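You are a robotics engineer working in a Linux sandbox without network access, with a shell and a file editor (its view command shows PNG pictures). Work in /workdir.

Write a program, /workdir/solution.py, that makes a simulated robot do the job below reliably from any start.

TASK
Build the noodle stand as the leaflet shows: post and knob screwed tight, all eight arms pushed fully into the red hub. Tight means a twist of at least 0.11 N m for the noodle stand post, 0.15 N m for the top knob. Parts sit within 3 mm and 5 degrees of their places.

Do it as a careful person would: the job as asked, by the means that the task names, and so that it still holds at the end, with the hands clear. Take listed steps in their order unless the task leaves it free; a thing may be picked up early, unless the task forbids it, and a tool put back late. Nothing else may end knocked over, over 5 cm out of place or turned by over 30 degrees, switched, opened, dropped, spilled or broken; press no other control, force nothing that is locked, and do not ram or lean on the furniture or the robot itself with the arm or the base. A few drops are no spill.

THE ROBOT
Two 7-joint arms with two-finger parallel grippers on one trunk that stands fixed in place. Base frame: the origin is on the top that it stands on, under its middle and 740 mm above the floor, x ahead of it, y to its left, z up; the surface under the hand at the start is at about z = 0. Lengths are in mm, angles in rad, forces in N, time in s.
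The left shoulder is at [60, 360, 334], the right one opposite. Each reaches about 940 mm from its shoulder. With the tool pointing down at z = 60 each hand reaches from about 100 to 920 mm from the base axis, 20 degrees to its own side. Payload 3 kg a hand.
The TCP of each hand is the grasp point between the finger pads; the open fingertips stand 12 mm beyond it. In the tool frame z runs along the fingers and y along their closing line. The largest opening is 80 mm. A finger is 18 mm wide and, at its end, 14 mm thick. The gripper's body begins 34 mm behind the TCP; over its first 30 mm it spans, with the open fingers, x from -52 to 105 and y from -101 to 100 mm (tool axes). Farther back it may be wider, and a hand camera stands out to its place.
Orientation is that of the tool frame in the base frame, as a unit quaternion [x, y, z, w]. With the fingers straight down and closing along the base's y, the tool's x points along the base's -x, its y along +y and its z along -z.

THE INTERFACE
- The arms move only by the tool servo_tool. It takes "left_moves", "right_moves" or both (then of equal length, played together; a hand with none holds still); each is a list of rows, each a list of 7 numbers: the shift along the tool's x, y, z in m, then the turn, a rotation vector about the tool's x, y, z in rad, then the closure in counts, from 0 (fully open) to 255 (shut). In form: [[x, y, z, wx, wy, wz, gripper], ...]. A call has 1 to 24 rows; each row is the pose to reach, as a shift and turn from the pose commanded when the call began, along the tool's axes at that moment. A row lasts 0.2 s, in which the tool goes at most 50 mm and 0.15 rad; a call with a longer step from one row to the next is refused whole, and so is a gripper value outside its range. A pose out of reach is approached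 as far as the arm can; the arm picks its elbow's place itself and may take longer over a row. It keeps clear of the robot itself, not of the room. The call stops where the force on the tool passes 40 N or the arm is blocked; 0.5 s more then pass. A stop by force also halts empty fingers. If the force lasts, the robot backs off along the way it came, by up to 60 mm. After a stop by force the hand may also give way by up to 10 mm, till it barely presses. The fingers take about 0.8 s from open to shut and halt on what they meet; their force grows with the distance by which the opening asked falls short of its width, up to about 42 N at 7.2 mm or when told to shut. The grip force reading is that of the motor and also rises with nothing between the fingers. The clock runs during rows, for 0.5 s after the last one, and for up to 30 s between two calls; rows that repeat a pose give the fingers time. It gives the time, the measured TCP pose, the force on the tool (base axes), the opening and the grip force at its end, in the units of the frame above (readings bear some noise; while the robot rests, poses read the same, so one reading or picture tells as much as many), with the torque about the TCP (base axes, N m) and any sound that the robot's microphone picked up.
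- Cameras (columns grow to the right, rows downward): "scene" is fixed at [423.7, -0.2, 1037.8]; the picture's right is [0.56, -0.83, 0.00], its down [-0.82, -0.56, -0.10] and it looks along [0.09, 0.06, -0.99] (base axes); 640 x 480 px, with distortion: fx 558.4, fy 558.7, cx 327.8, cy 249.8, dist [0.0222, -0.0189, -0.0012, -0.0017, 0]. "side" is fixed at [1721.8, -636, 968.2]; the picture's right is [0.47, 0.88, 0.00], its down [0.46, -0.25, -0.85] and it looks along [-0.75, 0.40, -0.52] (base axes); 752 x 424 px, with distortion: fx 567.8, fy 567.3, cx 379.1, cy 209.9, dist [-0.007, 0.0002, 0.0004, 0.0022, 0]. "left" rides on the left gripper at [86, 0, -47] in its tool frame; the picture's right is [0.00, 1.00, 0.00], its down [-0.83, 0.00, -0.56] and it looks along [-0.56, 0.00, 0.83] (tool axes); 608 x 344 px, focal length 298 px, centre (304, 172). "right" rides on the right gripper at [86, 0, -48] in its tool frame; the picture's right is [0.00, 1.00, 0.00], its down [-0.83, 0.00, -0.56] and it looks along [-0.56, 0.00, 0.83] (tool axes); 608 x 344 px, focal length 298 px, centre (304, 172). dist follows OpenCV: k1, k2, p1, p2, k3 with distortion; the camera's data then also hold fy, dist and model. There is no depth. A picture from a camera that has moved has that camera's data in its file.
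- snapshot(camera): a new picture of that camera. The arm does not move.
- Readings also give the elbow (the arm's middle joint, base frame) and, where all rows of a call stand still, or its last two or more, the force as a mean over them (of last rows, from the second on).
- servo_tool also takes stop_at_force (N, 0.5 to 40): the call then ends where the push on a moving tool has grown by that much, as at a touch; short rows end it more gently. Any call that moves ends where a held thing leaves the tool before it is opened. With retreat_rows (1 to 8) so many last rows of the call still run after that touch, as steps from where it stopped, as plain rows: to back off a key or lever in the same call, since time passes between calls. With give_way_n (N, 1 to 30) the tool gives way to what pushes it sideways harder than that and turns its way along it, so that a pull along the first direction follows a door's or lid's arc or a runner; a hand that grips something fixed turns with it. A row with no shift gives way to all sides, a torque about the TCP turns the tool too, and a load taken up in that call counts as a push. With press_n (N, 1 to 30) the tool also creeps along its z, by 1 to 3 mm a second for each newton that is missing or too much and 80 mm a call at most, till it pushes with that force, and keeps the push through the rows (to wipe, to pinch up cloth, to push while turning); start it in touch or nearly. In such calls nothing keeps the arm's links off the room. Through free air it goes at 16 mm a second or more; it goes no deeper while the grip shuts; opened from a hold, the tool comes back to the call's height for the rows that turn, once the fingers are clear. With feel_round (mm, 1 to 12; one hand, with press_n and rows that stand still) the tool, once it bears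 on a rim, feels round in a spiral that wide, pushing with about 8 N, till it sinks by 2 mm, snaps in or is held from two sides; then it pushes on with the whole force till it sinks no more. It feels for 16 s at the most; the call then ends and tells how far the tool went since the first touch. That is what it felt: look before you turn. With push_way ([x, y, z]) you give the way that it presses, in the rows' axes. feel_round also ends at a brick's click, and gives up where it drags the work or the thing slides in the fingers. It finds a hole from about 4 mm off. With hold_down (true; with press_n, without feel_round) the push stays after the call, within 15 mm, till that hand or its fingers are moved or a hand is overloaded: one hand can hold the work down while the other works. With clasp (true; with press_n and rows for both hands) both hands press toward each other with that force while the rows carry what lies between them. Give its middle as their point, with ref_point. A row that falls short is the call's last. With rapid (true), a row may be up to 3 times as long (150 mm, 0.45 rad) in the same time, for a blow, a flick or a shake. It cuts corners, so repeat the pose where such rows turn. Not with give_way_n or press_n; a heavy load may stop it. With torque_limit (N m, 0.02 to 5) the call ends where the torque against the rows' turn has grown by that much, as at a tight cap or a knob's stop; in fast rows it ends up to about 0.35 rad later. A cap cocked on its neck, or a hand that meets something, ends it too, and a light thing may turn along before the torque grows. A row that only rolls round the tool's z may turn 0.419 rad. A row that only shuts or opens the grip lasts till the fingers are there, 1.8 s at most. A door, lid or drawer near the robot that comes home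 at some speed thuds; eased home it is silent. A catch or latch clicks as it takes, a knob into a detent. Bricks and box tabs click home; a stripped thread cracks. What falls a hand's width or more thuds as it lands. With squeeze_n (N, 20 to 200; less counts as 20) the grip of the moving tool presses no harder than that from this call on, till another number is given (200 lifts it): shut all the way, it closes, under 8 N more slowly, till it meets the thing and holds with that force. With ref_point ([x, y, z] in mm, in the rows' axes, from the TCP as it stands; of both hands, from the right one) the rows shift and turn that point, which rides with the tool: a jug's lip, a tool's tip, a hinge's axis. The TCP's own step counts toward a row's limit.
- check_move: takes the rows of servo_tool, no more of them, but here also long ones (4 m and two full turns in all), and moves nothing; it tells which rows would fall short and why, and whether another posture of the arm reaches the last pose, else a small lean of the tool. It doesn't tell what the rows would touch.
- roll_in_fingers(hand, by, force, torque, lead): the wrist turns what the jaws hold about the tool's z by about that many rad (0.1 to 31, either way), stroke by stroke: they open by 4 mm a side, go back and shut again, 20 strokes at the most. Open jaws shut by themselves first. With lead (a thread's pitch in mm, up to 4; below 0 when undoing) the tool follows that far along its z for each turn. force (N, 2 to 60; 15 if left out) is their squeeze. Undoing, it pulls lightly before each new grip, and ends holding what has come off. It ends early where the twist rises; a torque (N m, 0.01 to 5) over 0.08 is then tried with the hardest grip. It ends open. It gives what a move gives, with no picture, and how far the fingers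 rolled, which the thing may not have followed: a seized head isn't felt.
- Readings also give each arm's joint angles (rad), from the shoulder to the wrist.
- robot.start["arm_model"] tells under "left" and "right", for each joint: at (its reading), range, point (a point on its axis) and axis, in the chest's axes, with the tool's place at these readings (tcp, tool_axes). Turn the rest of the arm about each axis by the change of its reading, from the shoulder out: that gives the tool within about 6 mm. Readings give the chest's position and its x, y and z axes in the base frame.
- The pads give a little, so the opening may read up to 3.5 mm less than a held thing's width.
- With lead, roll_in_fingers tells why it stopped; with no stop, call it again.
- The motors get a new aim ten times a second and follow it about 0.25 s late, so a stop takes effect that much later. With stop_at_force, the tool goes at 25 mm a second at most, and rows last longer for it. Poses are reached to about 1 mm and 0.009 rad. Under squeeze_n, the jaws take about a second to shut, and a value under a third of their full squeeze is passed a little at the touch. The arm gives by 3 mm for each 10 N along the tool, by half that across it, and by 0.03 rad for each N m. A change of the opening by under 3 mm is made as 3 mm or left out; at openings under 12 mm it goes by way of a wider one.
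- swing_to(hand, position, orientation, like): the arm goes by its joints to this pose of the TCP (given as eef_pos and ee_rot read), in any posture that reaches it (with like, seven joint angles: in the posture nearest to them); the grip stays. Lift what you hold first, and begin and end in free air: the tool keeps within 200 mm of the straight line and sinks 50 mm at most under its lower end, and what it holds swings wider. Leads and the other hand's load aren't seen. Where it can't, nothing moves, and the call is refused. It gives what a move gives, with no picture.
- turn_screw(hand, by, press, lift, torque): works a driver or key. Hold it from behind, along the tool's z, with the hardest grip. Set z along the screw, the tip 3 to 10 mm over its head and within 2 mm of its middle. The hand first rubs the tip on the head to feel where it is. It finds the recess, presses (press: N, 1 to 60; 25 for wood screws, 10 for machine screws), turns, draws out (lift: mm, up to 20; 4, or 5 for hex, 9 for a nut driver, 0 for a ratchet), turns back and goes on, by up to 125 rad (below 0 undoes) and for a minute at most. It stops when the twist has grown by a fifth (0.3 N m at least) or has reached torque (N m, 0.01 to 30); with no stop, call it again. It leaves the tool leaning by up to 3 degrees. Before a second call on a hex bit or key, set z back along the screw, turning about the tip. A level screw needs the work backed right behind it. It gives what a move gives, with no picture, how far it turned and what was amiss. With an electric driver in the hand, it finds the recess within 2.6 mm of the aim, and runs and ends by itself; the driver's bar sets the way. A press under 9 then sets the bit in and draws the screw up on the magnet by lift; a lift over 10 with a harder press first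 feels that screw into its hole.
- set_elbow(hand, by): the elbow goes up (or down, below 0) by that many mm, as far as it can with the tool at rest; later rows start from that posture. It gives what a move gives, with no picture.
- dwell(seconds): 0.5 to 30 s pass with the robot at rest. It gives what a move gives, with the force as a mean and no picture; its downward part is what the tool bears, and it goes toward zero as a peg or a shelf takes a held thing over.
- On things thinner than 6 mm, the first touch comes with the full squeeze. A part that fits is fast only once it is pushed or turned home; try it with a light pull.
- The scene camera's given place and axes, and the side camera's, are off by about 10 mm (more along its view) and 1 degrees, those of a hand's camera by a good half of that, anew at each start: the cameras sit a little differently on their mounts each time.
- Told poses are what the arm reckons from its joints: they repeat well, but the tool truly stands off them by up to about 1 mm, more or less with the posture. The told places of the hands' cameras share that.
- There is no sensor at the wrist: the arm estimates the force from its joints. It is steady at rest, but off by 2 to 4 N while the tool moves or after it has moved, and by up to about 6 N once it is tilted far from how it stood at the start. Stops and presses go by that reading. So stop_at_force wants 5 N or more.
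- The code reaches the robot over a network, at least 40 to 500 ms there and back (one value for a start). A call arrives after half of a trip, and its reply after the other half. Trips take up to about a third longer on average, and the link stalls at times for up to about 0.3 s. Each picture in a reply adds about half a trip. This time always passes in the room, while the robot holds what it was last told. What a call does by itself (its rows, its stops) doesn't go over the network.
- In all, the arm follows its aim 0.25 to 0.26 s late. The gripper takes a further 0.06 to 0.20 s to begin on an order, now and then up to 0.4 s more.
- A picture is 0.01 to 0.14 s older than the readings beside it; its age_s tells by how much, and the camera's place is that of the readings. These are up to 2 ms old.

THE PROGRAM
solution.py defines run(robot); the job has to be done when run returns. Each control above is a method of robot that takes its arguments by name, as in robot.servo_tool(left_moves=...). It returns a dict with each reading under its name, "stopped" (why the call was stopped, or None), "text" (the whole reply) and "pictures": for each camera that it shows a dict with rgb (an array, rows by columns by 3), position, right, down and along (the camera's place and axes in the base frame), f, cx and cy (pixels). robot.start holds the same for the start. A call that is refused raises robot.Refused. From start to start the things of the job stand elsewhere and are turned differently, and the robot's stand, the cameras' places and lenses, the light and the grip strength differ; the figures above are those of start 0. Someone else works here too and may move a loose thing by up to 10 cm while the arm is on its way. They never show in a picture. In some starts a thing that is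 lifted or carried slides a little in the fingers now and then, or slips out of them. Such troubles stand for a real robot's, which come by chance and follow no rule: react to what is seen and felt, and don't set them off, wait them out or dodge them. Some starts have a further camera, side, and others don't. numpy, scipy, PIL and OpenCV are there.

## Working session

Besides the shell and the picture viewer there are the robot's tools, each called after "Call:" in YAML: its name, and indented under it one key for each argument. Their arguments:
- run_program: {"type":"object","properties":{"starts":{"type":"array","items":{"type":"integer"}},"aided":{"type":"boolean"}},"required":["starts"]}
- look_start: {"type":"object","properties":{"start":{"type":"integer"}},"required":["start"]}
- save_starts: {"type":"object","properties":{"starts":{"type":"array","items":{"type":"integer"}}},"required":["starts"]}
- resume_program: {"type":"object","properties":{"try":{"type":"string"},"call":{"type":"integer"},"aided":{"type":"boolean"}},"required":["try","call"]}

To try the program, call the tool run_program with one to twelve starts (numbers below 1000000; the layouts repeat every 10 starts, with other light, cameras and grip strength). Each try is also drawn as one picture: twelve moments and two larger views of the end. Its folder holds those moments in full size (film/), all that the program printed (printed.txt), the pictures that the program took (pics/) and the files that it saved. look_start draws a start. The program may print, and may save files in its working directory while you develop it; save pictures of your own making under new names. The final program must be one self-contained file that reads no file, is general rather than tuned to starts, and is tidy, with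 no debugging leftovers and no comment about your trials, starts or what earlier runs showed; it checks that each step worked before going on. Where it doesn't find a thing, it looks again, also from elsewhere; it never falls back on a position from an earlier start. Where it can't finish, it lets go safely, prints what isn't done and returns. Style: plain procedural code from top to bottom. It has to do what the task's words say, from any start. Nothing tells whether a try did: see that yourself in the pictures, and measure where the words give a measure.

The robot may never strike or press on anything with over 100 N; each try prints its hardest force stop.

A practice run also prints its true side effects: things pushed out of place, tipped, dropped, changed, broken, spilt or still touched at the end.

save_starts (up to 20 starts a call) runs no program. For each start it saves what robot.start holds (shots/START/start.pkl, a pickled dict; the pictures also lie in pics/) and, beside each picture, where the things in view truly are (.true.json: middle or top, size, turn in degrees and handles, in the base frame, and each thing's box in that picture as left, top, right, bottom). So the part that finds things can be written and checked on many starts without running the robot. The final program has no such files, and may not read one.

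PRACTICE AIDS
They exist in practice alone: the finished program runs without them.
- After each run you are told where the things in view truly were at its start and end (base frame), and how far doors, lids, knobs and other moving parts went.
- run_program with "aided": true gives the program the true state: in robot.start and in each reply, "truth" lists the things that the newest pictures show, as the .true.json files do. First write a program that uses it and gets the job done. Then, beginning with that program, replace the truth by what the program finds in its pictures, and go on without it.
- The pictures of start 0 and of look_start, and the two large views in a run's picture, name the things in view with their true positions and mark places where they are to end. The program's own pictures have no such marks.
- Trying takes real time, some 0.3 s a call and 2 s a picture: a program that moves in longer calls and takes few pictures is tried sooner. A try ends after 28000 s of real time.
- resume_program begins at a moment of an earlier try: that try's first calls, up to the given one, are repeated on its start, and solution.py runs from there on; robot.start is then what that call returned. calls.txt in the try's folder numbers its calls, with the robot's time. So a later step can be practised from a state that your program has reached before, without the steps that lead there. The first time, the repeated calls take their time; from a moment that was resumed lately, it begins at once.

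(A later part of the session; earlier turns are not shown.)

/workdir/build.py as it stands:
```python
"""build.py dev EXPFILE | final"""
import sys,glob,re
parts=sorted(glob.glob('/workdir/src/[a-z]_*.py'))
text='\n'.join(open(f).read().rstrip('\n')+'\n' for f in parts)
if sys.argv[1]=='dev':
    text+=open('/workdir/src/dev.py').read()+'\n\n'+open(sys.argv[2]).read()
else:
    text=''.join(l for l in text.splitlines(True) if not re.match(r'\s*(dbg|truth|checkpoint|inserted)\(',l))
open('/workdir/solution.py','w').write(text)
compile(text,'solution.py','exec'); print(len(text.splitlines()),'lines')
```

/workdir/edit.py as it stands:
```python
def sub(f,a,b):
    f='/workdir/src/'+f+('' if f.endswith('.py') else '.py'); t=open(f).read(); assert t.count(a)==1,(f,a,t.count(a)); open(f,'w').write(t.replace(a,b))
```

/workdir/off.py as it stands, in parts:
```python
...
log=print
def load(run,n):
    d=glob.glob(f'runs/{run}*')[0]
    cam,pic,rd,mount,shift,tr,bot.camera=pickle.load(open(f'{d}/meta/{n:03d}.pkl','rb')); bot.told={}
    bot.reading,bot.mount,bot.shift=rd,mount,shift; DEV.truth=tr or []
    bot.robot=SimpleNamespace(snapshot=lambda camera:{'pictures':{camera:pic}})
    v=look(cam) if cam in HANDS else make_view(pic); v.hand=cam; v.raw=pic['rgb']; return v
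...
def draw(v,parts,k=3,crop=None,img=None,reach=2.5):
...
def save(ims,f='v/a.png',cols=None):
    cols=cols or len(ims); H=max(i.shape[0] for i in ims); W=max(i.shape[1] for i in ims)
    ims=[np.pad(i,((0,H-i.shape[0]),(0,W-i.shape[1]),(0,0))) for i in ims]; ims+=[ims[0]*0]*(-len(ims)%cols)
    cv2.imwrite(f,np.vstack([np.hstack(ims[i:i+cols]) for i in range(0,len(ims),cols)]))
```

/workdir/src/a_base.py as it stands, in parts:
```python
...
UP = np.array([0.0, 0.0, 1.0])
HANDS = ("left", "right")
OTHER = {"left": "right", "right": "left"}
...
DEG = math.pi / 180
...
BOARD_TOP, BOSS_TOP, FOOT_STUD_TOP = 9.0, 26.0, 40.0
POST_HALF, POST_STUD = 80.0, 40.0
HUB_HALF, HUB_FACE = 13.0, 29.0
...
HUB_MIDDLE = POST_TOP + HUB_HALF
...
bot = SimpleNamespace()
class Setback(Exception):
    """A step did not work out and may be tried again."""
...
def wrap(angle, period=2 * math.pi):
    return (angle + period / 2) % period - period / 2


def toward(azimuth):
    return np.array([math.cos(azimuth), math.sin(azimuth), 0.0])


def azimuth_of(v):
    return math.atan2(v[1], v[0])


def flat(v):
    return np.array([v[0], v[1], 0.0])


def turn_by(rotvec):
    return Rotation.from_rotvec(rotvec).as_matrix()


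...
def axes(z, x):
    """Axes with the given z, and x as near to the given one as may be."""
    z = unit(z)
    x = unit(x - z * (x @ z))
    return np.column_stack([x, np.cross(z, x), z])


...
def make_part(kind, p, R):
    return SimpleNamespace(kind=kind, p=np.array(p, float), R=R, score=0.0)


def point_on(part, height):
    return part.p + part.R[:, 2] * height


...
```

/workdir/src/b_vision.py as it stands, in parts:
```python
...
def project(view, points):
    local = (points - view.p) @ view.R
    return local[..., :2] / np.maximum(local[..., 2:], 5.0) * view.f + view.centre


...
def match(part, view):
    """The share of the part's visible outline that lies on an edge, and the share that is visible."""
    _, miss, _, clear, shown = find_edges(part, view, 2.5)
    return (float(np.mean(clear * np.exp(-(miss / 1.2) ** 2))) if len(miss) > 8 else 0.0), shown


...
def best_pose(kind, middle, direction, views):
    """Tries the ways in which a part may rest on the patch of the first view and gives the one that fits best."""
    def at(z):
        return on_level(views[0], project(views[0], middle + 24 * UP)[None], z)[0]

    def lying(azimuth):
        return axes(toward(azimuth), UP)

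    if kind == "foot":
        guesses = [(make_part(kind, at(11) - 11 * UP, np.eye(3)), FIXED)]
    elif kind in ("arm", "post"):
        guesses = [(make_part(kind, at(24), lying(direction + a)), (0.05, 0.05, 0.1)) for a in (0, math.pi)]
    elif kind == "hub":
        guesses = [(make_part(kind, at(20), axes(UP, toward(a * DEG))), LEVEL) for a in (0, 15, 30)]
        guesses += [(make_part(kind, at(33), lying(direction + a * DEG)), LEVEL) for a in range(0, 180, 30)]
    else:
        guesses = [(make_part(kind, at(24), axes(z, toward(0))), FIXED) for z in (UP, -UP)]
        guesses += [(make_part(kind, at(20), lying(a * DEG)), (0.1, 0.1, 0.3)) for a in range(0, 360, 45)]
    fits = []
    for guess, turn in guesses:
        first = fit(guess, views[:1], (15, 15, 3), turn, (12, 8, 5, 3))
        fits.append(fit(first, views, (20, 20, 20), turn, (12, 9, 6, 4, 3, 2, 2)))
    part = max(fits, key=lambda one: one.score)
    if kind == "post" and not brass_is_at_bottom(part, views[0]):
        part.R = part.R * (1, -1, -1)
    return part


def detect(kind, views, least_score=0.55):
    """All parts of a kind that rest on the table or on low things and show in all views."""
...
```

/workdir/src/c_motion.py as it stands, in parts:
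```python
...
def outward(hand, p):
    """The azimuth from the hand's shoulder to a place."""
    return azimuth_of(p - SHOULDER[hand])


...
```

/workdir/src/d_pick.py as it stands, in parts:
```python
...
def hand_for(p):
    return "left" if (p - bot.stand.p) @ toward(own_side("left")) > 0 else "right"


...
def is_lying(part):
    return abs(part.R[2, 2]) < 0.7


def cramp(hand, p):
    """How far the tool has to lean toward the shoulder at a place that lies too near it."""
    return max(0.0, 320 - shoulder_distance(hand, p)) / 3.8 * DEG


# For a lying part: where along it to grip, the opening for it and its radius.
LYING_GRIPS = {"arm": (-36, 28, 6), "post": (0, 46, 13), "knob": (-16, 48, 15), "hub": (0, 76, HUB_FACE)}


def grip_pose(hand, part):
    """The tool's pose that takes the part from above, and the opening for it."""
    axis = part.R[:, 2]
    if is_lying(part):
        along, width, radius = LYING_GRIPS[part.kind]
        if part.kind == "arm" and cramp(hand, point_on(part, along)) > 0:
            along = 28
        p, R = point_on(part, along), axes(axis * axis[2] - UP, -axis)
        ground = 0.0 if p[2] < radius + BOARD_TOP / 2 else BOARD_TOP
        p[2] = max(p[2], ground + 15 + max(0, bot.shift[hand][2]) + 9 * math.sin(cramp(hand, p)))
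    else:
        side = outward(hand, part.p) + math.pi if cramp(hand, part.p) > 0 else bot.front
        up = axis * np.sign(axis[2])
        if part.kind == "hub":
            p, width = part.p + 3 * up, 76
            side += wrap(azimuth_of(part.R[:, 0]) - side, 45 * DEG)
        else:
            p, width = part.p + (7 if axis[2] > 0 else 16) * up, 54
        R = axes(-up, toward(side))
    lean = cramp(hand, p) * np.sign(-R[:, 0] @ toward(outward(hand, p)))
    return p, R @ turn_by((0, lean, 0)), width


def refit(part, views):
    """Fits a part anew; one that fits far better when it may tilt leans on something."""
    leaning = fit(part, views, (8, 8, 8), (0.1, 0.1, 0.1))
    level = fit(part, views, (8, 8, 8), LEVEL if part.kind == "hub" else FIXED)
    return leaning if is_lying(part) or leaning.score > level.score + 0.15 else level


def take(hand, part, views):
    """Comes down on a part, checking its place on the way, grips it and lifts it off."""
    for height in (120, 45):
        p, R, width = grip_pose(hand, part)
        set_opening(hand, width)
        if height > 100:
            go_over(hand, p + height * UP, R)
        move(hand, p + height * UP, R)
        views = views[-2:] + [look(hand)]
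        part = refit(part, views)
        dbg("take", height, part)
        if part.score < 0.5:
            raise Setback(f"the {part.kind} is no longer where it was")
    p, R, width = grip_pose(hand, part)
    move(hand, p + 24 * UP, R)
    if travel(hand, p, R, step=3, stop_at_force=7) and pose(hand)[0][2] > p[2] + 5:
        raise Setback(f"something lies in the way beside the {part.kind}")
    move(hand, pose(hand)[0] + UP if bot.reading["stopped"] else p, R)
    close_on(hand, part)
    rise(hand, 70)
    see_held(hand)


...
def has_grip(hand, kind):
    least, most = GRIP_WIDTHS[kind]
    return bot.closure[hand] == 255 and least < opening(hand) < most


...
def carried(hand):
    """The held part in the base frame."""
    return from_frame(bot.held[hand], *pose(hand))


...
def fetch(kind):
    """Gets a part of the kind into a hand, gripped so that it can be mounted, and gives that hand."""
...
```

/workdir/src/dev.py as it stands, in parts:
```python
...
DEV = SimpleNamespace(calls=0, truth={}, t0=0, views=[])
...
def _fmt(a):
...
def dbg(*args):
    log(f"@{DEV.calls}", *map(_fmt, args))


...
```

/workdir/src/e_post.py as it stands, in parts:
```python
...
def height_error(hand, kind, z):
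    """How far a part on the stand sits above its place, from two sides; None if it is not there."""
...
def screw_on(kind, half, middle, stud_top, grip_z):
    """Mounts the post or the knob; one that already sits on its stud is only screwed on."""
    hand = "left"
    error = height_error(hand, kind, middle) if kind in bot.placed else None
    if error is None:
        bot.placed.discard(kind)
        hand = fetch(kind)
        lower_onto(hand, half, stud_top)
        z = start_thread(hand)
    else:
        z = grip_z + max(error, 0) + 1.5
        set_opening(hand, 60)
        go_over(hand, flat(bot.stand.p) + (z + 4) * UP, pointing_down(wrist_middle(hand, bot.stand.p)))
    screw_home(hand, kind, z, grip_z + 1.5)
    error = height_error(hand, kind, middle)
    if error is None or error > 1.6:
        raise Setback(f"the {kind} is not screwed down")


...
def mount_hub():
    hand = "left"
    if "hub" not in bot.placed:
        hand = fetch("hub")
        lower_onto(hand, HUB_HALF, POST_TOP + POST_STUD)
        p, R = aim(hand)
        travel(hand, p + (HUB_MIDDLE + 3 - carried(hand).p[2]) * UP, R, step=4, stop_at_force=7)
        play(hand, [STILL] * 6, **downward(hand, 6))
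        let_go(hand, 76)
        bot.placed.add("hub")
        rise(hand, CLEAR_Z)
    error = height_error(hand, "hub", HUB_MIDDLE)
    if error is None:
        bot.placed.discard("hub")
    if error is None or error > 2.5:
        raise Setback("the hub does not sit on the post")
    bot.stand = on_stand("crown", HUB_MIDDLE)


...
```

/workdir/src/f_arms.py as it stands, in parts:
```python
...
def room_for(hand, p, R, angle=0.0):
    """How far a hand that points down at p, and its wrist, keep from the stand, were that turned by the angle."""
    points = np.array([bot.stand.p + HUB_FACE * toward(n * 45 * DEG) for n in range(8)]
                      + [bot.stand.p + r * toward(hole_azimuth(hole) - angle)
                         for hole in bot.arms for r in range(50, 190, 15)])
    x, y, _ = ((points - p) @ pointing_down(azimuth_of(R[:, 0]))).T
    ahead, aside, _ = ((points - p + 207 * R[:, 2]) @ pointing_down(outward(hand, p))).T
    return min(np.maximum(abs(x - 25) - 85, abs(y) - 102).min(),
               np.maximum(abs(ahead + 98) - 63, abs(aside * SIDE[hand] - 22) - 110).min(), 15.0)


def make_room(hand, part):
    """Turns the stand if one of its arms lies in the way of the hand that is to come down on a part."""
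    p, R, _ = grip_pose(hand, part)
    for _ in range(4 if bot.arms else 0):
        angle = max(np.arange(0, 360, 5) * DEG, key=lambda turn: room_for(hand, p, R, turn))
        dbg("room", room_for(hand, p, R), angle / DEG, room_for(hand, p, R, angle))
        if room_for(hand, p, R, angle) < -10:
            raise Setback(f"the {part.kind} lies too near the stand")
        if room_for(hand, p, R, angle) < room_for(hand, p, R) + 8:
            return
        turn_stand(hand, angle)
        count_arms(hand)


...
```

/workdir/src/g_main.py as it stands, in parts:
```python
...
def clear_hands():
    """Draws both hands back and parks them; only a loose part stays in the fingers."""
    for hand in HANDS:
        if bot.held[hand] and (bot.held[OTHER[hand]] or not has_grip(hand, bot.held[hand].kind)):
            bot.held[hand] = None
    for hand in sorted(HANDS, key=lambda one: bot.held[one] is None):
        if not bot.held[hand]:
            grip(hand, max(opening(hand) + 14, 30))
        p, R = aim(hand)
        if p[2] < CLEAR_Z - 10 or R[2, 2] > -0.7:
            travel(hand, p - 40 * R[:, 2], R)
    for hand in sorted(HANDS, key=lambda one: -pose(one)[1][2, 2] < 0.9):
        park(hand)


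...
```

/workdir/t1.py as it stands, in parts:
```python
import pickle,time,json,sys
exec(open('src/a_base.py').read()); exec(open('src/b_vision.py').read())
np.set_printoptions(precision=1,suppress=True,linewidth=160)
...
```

```bash
cd /workdir && for s in 3 4 6; do echo == $s; awk '/DROP knob/{f=1} f' runs/071_start$s/log.txt | grep -E "^@.*(seek|take|SETBACK|held)" | grep -v "\[\]$" | head -14 | cut -c1-170; done
```

```text
== 3
@212 SETBACK mount_knob the left hand does not hold the knob
@228 seek [420.39 112.6   24.  ] [<knob [422.9, 111.6, 26.6] z[0.0, 0.0, 1.0] s0.69>]
@233 take 120 <knob [422.2, 111.7, 25.3] z[0.0, 0.0, 1.0] s0.62>
@235 take 45 <knob [422.3, 112.0, 27.8] z[0.0, 0.0, 1.0] s0.48>
@235 SETBACK mount_knob the knob is no longer where it was
@251 seek [420.32 112.58  24.  ] [<knob [423.2, 111.5, 27.0] z[0.0, 0.0, 1.0] s0.71>]
@256 take 120 <knob [422.6, 111.6, 26.5] z[0.0, 0.0, 1.0] s0.67>
@258 take 45 <knob [422.7, 112.0, 27.8] z[0.0, 0.0, 1.0] s0.59>
@264 held <knob [0.1, -0.0, 6.6] z[-0.002, 0.004, -1.0] s0.00> -> <knob [0.4, -0.1, 5.1] z[0.009, 0.002, -1.0] s0.96> TRUE [0.4 1.  5.6] t0
@268 held <knob [0.4, -0.1, 5.1] z[0.009, 0.002, -1.0] s0.96> -> <knob [0.6, -0.0, 4.9] z[0.015, 0.003, -1.0] s0.97> TRUE [ 0.8 -0.2  6.2] t1
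== 4
@175 SETBACK mount_knob the left hand does not hold the knob
@251 SETBACK mount_knob no loose knob is to be seen
@328 SETBACK mount_knob no loose knob is to be seen
@356 seek [479.67 121.84  20.  ] [<knob [292.4, -177.9, 30.9] z[0.981, 0.192, -0.02] s0.67>]
@361 EDGE right j4 0.06 q3 -0.04 in take wrapped
@362 take 120 <knob [293.8, -177.5, 32.3] z[0.982, 0.185, -0.024] s0.04>
@362 SETBACK mount_knob the knob is no longer where it was
@439 SETBACK mount_knob no loose knob is to be seen
@488 seek [ 620.5  -173.43   20.  ] [<knob [438.1, 101.0, 30.9] z[0.638, -0.763, -0.103] s0.59>]
@494 take 120 <knob [436.9, 105.0, 27.1] z[0.565, -0.814, -0.138] s0.18>
@494 SETBACK mount_knob the knob is no longer where it was
@571 SETBACK mount_knob no loose knob is to be seen
== 6
@243 SETBACK mount_knob the left hand does not hold the knob
@258 seek [471.46  68.    24.  ] [<knob [279.5, 32.0, 40.2] z[-0.555, -0.829, -0.068] s0.64>, <knob [474.2, 69.2, 26.5] z[0.0, -0.0, 1.0] s0.58>]
@263 take 120 <knob [473.7, 69.7, 26.1] z[0.0, 0.0, 1.0] s0.52>
@265 take 45 <knob [473.4, 69.6, 27.1] z[0.0, 0.0, 1.0] s0.50>
@265 SETBACK mount_knob the knob is no longer where it was
@281 seek [471.48  68.01  24.  ] [<knob [474.0, 69.3, 27.0] z[0.0, 0.0, 1.0] s0.58>]
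@286 take 120 <knob [473.5, 69.6, 25.9] z[0.0, 0.0, 1.0] s0.53>
@288 take 45 <knob [473.2, 69.7, 26.7] z[0.0, 0.0, 1.0] s0.49>
@288 SETBACK mount_knob the knob is no longer where it was
@304 seek [471.51  67.73  24.  ] [<knob [474.0, 69.3, 26.4] z[-0.0, 0.0, 1.0] s0.59>]
@309 take 120 <knob [473.6, 69.7, 25.9] z[0.0, 0.0, 1.0] s0.55>
@311 take 45 <knob [473.2, 69.9, 26.9] z[0.0, 0.0, 1.0] s0.48>
@311 SETBACK mount_knob the knob is no longer where it was
@327 seek [471.5   67.84  24.  ] [<knob [473.9, 69.3, 26.7] z[0.0, 0.0, 1.0] s0.59>]
```

```bash
cd /workdir && grep -E "snap" runs/071_start4/log.txt | awk '$1>175 && $1<215' | tr '\n' ';'; echo; grep -E "snap" runs/071_start6/log.txt | awk '$1>250 && $1<270'| tr '\n' ';'; grep -E "^@.*seek" runs/071_start4/log.txt | awk '{print}' | sed -n '4,8p' | cut -c1-100; cat > t29.py <<'E'
from off import *
from off import _fmt
def crop(v,p,parts,r=45,k=4,**kw):
    c=np.round(project(v,np.array(p,float))).astype(int)
    x0,y0=max(0,c[0]-r),max(0,c[1]-r)
    return draw(v,parts,k=k,crop=(x0,y0,x0+2*r,y0+2*r),**kw)
if __name__=='__main__':
    ims=[]
    for n in (256,258,263,265):
        v=load('071_start6',n); k=make_part('knob',(473.6,69.6,27.5),np.eye(3)); ims.append(crop(v,k.p,[k])); print(match(k,v))
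    for n in map(int,sys.argv[1:]):
        v=load('071_start4',n); ims.append(crop(v,(438,101,29),[]))
    save(ims,cols=4)
E
```

```text
   181 snap left;   185 snap scene;   188 snap left;   190 snap left;   194 snap left;   196 snap left;   200 snap left;   202 snap left;   207 snap right;   209 snap right;   214 snap left;
   253 snap scene;   256 snap left;   258 snap left;   263 snap left;   265 snap left;@190 seek [438.69 101.74  24.  ] []
@196 seek [247.07 144.53  24.  ] []
@202 seek [479.81 121.82  20.  ] []
@209 seek [ 497.21 -357.86   20.  ] []
@216 seek [616.25 -53.35  20.  ] []
```

```bash
cd /workdir && python3 t29.py 188 190 200 202
```

```text
(0.6227631645477105, np.float64(1.0))
(0.49542009412922955, np.float64(1.0))
(0.5610800707944048, np.float64(1.0))
(0.5823749183944168, np.float64(1.0))
```

View /workdir/v/a.png

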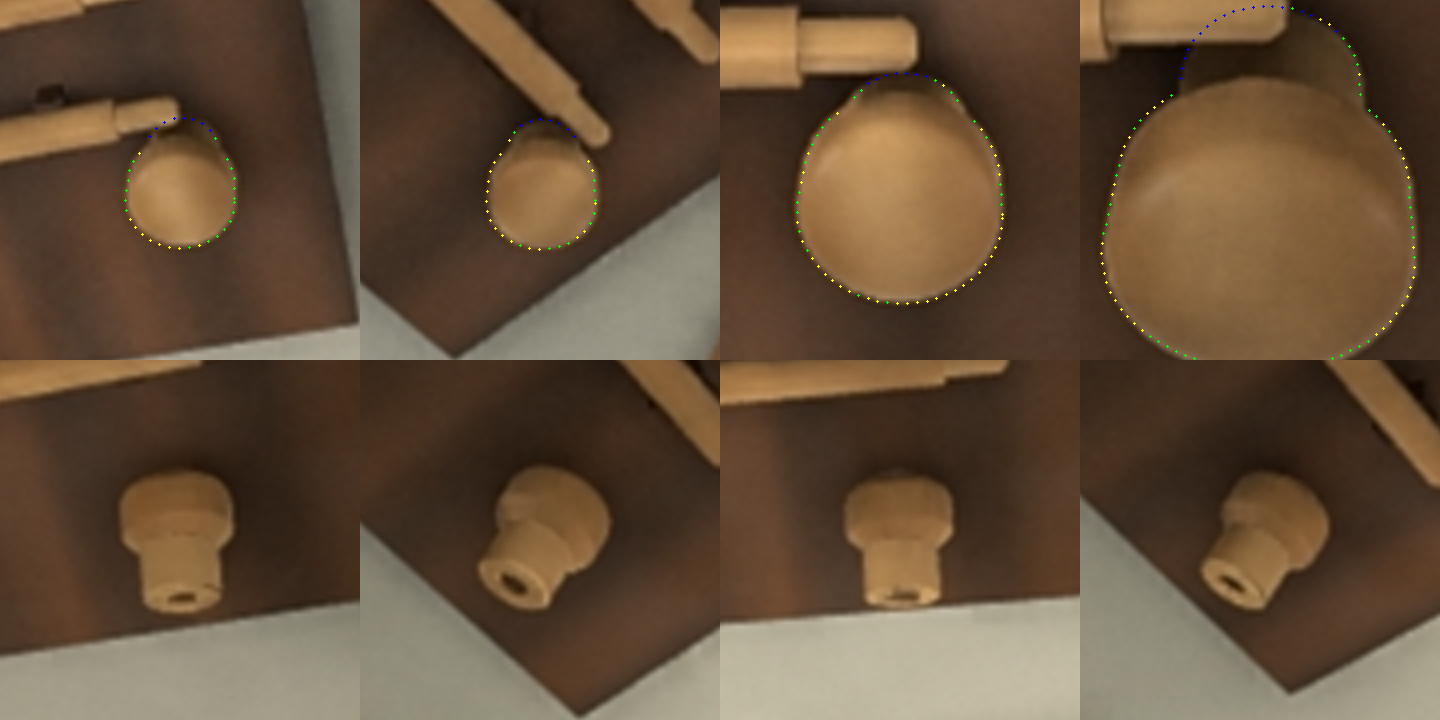

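```bash
cd /workdir && python3 - <<'E'
from edit import sub
t=open('src/d_pick.py').read()
a=t.index('def grip_pose(hand, part):'); b=t.index('def refit(')
new='''def approach(hand, part):
    """The camera's side and the tool's lean for a standing part that keep clear of stand, table and shoulder."""
    away = flat(part.p - bot.stand.p)
    if np.linalg.norm(away) < 180:
        return azimuth_of(away), -np.clip((130 - np.linalg.norm(away)) / 4, 0, 15) * DEG
    if abs(part.R[2, 2]) < 0.97:
        return azimuth_of(-part.R[:, 2] * part.R[2, 2]), 0.0
    lean = cramp(hand, part.p)
    return outward(hand, part.p) + math.pi if lean > 0 else bot.front, lean


def grip_pose(hand, part, first):
    """The tool's pose that takes the part from above, and the opening for it; the first sight of it sets the way."""
    axis = part.R[:, 2]
    if is_lying(first):
        along, width, radius = LYING_GRIPS[part.kind]
        if part.kind == "arm" and cramp(hand, point_on(first, along)) > 0:
            along = 28
        p, R = point_on(part, along), axes(axis * axis[2] - UP, -axis)
        ground = 0.0 if p[2] < radius + BOARD_TOP / 2 else BOARD_TOP
        p[2] = max(p[2], ground + 15 + max(0, bot.shift[hand][2]) + 9 * math.sin(cramp(hand, p)))
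        lean = cramp(hand, p) * np.sign(-R[:, 0] @ toward(outward(hand, p)))
    else:
        up, (side, lean) = axis * np.sign(axis[2]), approach(hand, first)
        if part.kind == "hub":
            p, width = part.p + 3 * up, 76
            for seen in (first, part):
                side += wrap(azimuth_of(seen.R[:, 0]) - side, 45 * DEG)
        else:
            p, width = part.p + (7 if axis[2] > 0 else 16) * up, 54
        R = axes(-up, toward(side))
    return p, R @ turn_by((0, lean, 0)), width


'''
open('src/d_pick.py','w').write(t[:a]+new+t[b:])
sub('d_pick','''    for height in (120, 45):
        p, R, width = grip_pose(hand, part)
''','''    first = part
    for height in (120, 45):
        p, R, width = grip_pose(hand, part, first)
''')
sub('d_pick','''        if part.score < 0.5:
            raise Setback(f"the {part.kind} is no longer where it was")
    p, R, width = grip_pose(hand, part)
''','''        if part.score < 0.42:
            raise Setback(f"the {part.kind} is no longer where it was")
    p, R, width = grip_pose(hand, part, first)
''')
sub('f_arms','''    p, R, _ = grip_pose(hand, part)
    for _ in range(4 if bot.arms else 0):''','''    p, R, _ = grip_pose(hand, part, part)
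    for _ in range(4 if "post" in bot.placed else 0):''')
sub('f_arms','''    points = np.array([bot.stand.p + HUB_FACE * toward(n * 45 * DEG) for n in range(8)]''',
'''    radius = HUB_FACE if "hub" in bot.placed else POST_RADIUS
    points = np.array([bot.stand.p + radius * toward(n * 45 * DEG) for n in range(8)]''')
sub('a_base','POST_HALF, POST_STUD = 80.0, 40.0','POST_HALF, POST_RADIUS, POST_STUD = 80.0, 13.0, 40.0')
sub('d_pick','"post": (0, 46, 13)','"post": (0, 46, POST_RADIUS)')
sub('b_vision','''        guesses += [(make_part(kind, at(20), lying(a * DEG)), (0.1, 0.1, 0.3)) for a in range(0, 360, 45)]
''','''        guesses += [(make_part(kind, at(22), lying(a * DEG, slope)), (0.1, 0.1, 0.3))
                    for a in range(0, 360, 45) for slope in (0.25, -1.5)]
''')
sub('b_vision','''    def lying(azimuth):
        return axes(toward(azimuth), UP)
''','''    def lying(azimuth, slope=0.0):
        return axes(toward(azimuth) + slope * UP, UP)
''')
sub('e_post','''    if "hub" not in bot.placed:
        hand = fetch("hub")''','''    if "hub" not in bot.placed or height_error(hand, "hub", HUB_MIDDLE) is None:
        bot.placed.discard("hub")
        hand = fetch("hub")''')
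sub('e_post','''    if error is None:
        bot.placed.discard("hub")
    if error is None or error > 2.5:''','''    if error is None or error > 2.5:''')
sub('g_main','''    """Draws both hands back and parks them; only a loose part stays in the fingers."""
    for hand in HANDS:
        if bot.held[hand] and (bot.held[OTHER[hand]] or not has_grip(hand, bot.held[hand].kind)):
            bot.held[hand] = None
''','''    """Draws both hands back and parks them; only a loose part stays in the fingers.

    A part that was lost right over the stand may have dropped onto its stud, so it is looked for there first.
    """
    for hand in HANDS:
        if bot.held[hand] and (bot.held[OTHER[hand]] or not has_grip(hand, bot.held[hand].kind)):
            if np.linalg.norm(flat(carried(hand).p - bot.stand.p)) < 12:
                bot.placed.add(bot.held[hand].kind)
            bot.held[hand] = None
''')
E
cat > t30.py <<'E'
from off import *
from off import _fmt
for run,ns in (('071_start4',(188,190)),('071_start4',(200,202)),('071_start6',(256,258)),('071_start4',(354,356))):
    vs=[load(run,n) for n in ns]
    t=time.time(); print(_fmt(detect('knob',vs)),_fmt(detect('knob',vs[::-1])),time.time()-t)
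E
python3 t30.py; cat > /tmp/x.py <<'E'
E
ls t2[0-7].py | xargs head -3 | cut -c1-140 | head -50
```

```text
[<knob [438.3, 101.6, 28.6] z[0.511, -0.058, -0.858] s0.71>] [<knob [438.2, 101.4, 28.5] z[0.469, -0.087, -0.879] s0.72>] 1.4842877388000488
[<knob [437.5, 101.2, 28.1] z[0.531, -0.053, -0.846] s0.69>] [<knob [437.5, 101.2, 28.2] z[0.533, -0.054, -0.844] s0.69>] 1.658461093902588
[<knob [474.2, 69.2, 26.5] z[0.0, -0.0, 1.0] s0.58>, <knob [278.4, 35.0, 43.8] z[0.573, 0.149, -0.806] s0.58>] [<knob [474.2, 69.2, 26.5] z[0.0, -0.0, 1.0] s0.58>] 1.228527545928955
[<knob [437.5, 100.8, 28.1] z[0.558, -0.082, -0.826] s0.71>, <knob [298.6, -180.0, 33.3] z[-0.575, 0.014, -0.818] s0.69>] [<knob [438.1, 101.2, 29.1] z[0.569, -0.044, -0.821] s0.68>] 1.5876312255859375
==> t20.py <==
from off import *
import re
from scipy.optimize import least_squares, minimize

==> t21.py <==
from off import *
ims=[]
ns=sorted(int(f[-7:-4]) for f in glob.glob('runs/065*/meta/*.pkl'))[1:]

==> t22.py <==
from off import *
from scipy.optimize import minimize
data=pickle.load(open('/tmp/knob.pkl','rb'))

==> t23.py <==
from off import *
import json
from PIL import Image

==> t24.py <==
from off import *
import off,re,sys
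off.dbg=lambda *a:None

==> t25.py <==
from off import *
import off,re,sys
kind='knob'

==> t26.py <==
from off import *
v=load('066_start100',329); vt=in_tool(v)
a=make_part('arm',(-39.6,0.4,1),axes(np.array([-1.,0,0]),UP))

==> t27.py <==
import glob,re,numpy as np,os
cnt={}
for f in sorted(glob.glob('runs/0[2-6]*/log.txt')):
```

```bash
cd /workdir && cat > t31.py <<'E'
from off import *
from off import _fmt
import re, off
kind=sys.argv[1]
for f in sorted(glob.glob('runs/06[67]*/log.txt')+glob.glob('runs/06[89]*/log.txt')+glob.glob('runs/071*/log.txt')):
    run=f.split('/')[1]; snaps=[]
    for l in open(f):
        m=re.match(r'\s+(\d+) snap (left|right)',l)
        if m: snaps.append(int(m[1]))
        if ' seek ' in l and '<'+kind in l:
            vs=[load(run,n) for n in snaps[-2:]]
            tr=[t for t in DEV.truth if kind in t['name']]
            if not tr: continue
            c=np.array(tr[0]['centre'])
            parts=[p for p in (detect(kind,vs) or detect(kind,vs[::-1])) if np.linalg.norm(p.p-c)<15]
            if parts:
                p=parts[0]; q=refit(p,vs)
                print(run,snaps[-1],'true',tr[0]['tilt'],'seen',round(math.degrees(math.acos(np.clip(p.R[2,2],-1,1)))),round(p.score,2),'refit',round(math.degrees(math.acos(np.clip(q.R[2,2],-1,1)))),round(q.score,2),'err',np.round(p.p-c,1))
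            else: print(run,snaps[-1],'none',c)
E
python3 t31.py knob
```

```text
066_start100 185 true 0 seen 0 0.84 refit 0 0.84 err [ 0.1  0.3 -1.6]
066_start103 157 true 0 seen 0 0.64 refit 0 0.64 err [-0.2 -0.2 -0. ]
066_start105 157 true 0 seen 0 0.86 refit 0 0.86 err [-0.5 -1.2 -0.4]
066_start107 155 true 0 seen 0 0.82 refit 0 0.82 err [-0.4 -0.7 -0.9]
067_start110 158 true 0 seen 0 0.74 refit 0 0.74 err [ 0.9  0.1 -0.6]
067_start111 157 true 0 seen 0 0.86 refit 0 0.86 err [-0.5  0.4 -1. ]
067_start112 163 true 0 seen 0 0.84 refit 0 0.84 err [-0.4 -0.6 -1.5]
067_start113 202 true 0 seen 0 0.68 refit 0 0.69 err [-0.1 -0.7 -0.6]
067_start114 156 true 180 seen 180 0.68 refit 180 0.68 err [-1.2 -0.4 -0.2]
067_start115 163 true 0 seen 0 0.85 refit 0 0.85 err [-0.4 -0.8 -1.4]
067_start116 162 true 0 seen 0 0.8 refit 0 0.8 err [-0.5 -0.2  0.1]
067_start117 162 true 0 seen 0 0.77 refit 0 0.77 err [-0.3 -0.7 -0.3]
067_start118 162 true 0 seen 0 0.84 refit 0 0.84 err [ 0.6 -0.5 -2.4]
067_start119 162 true 0 seen 0 0.82 refit 0 0.82 err [-1.1  0.5 -1.3]
067_start121 181 true 0 seen 0 0.84 refit 0 0.84 err [-1.   0.1 -0.7]
067_start124 180 true 180 seen 180 0.76 refit 180 0.76 err [-0.6  0.4 -2.3]
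067_start124 203 true 180 seen 180 0.74 refit 180 0.74 err [-0.9 -0.1 -2.9]
067_start124 301 none [  601. -2170.  -724.]
067_start124 376 none [  601. -2170.  -724.]
069_start2 41 true 0 seen 0 0.74 refit 0 0.74 err [-1.7 -0.1 -2.1]
069_start5 41 true 0 seen 0 0.82 refit 0 0.82 err [-0.5 -0.3 -0.6]
069_start5 69 true 75 seen 70 0.88 refit 70 0.88 err [-0.3 -0.3 -0.4]
069_start9 41 true 0 seen 0 0.74 refit 0 0.74 err [-1.  -0.7 -1. ]
069_start9 69 true 75 seen 72 0.9 refit 71 0.9 err [-0.7 -1.2 -0.9]
071_start0 160 true 0 seen 0 0.89 refit 0 0.89 err [ 0.3  1.3 -0.5]
071_start2 158 true 0 seen 0 0.72 refit 0 0.72 err [-0.6  0.5 -0.9]
071_start3 191 true 0 seen 0 0.69 refit 0 0.69 err [ 0. -0. -2.]
071_start3 228 true 0 seen 0 0.69 refit 0 0.69 err [-0.1  0.6 -1.4]
071_start3 251 true 0 seen 0 0.71 refit 0 0.71 err [ 0.2  0.5 -1. ]
071_start4 155 true 180 seen 180 0.78 refit 180 0.78 err [-0.3  0.2 -1.3]
071_start4 356 true 146 seen 146 0.71 refit 146 0.71 err [-0.5 -0.2 -0.9]
071_start4 488 true 146 seen 143 0.67 refit 143 0.66 err [-0.3  1.3  0.4]
071_start5 194 true 0 seen 0 0.85 refit 0 0.85 err [-0.8 -0.6 -1.6]
071_start5 251 true 0 seen 0 0.56 refit 0 0.56 err [-0.6 -1.4 -1.5]
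071_start5 270 true 0 seen 0 0.57 refit 0 0.57 err [ 0.6 -1.3 -0.4]
071_start5 289 true 0 seen 0 0.57 refit 0 0.57 err [ 0.7 -1.3 -0.6]
071_start5 308 true 0 seen 0 0.6 refit 0 0.6 err [ 0.4 -1.6 -1.3]
071_start5 327 true 0 seen 0 0.63 refit 0 0.63 err [ 0.4 -1.5 -0.6]
071_start5 346 true 0 seen 0 0.67 refit 0 0.67 err [ 0.5 -1.7 -1.3]
071_start6 222 true 0 seen 0 0.75 refit 0 0.75 err [-0.3 -0.5 -1.8]
071_start6 258 true 0 seen 0 0.58 refit 0 0.58 err [ 0.2 -0.8 -1.5]
071_start6 281 true 0 seen 0 0.58 refit 0 0.58 err [-0.  -0.7 -1. ]
071_start6 304 true 0 seen 0 0.59 refit 0 0.59 err [ 0.  -0.7 -1.6]
071_start6 327 true 0 seen 0 0.59 refit 0 0.59 err [-0.1 -0.7 -1.3]
071_start7 193 true 0 seen 0 0.82 refit 0 0.82 err [-1.3 -0.4 -0.8]
071_start7 230 true 0 seen 0 0.71 refit 0 0.71 err [-0.7  0.  -0.9]
071_start8 190 true 0 seen 0 0.79 refit 0 0.79 err [ 0.1 -0.6 -2.3]
071_start9 157 true 0 seen 0 0.71 refit 0 0.71 err [-0.8 -0.7 -0.8]
071_start9 193 true 0 seen 0 0.74 refit 0 0.74 err [-1.2 -0.7 -1.3]
```

```bash
cd /workdir && python3 - <<'E'
from edit import sub
sub('d_pick','''        parts = detect(kind, views) or detect(kind, views[::-1])
        dbg("seek", p, parts)
        if parts:
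            part = min(parts, key=lambda one: np.linalg.norm(one.p - p))
            return hand_for(part.p), part, views
''','''        for ordered in (views, views[::-1]):
            parts = [part for part in detect(kind, ordered, 0.55 - 0.03 * abs(bot.variation))
                     if np.linalg.norm(part.p - p) < 60 or not is_print(part.p)]
            dbg("seek", p, parts)
            if parts:
                part = min(parts, key=lambda one: np.linalg.norm(one.p - p))
                return hand_for(part.p), part, views
''')
sub('d_pick','''def is_doubtful(p):
    """Whether what seems a part may be a print on the leaflet or a piece of the stand."""
    return (p - bot.home) @ toward(bot.front) < -195 or np.linalg.norm(flat(p - bot.stand.p)) < 95
''','''def near_leaflet(p):
    return (p - bot.home) @ toward(bot.front) < -195


def is_doubtful(p):
    """Whether what seems a part may be a print on the leaflet or a piece of the stand."""
    return near_leaflet(p) or np.linalg.norm(flat(p - bot.stand.p)) < 95
''')
sub('d_pick','or not is_print(part.p)]','or not near_leaflet(part.p)]')
E
python3 build.py dev exp/fall.py
```

```text
1751 lines
```

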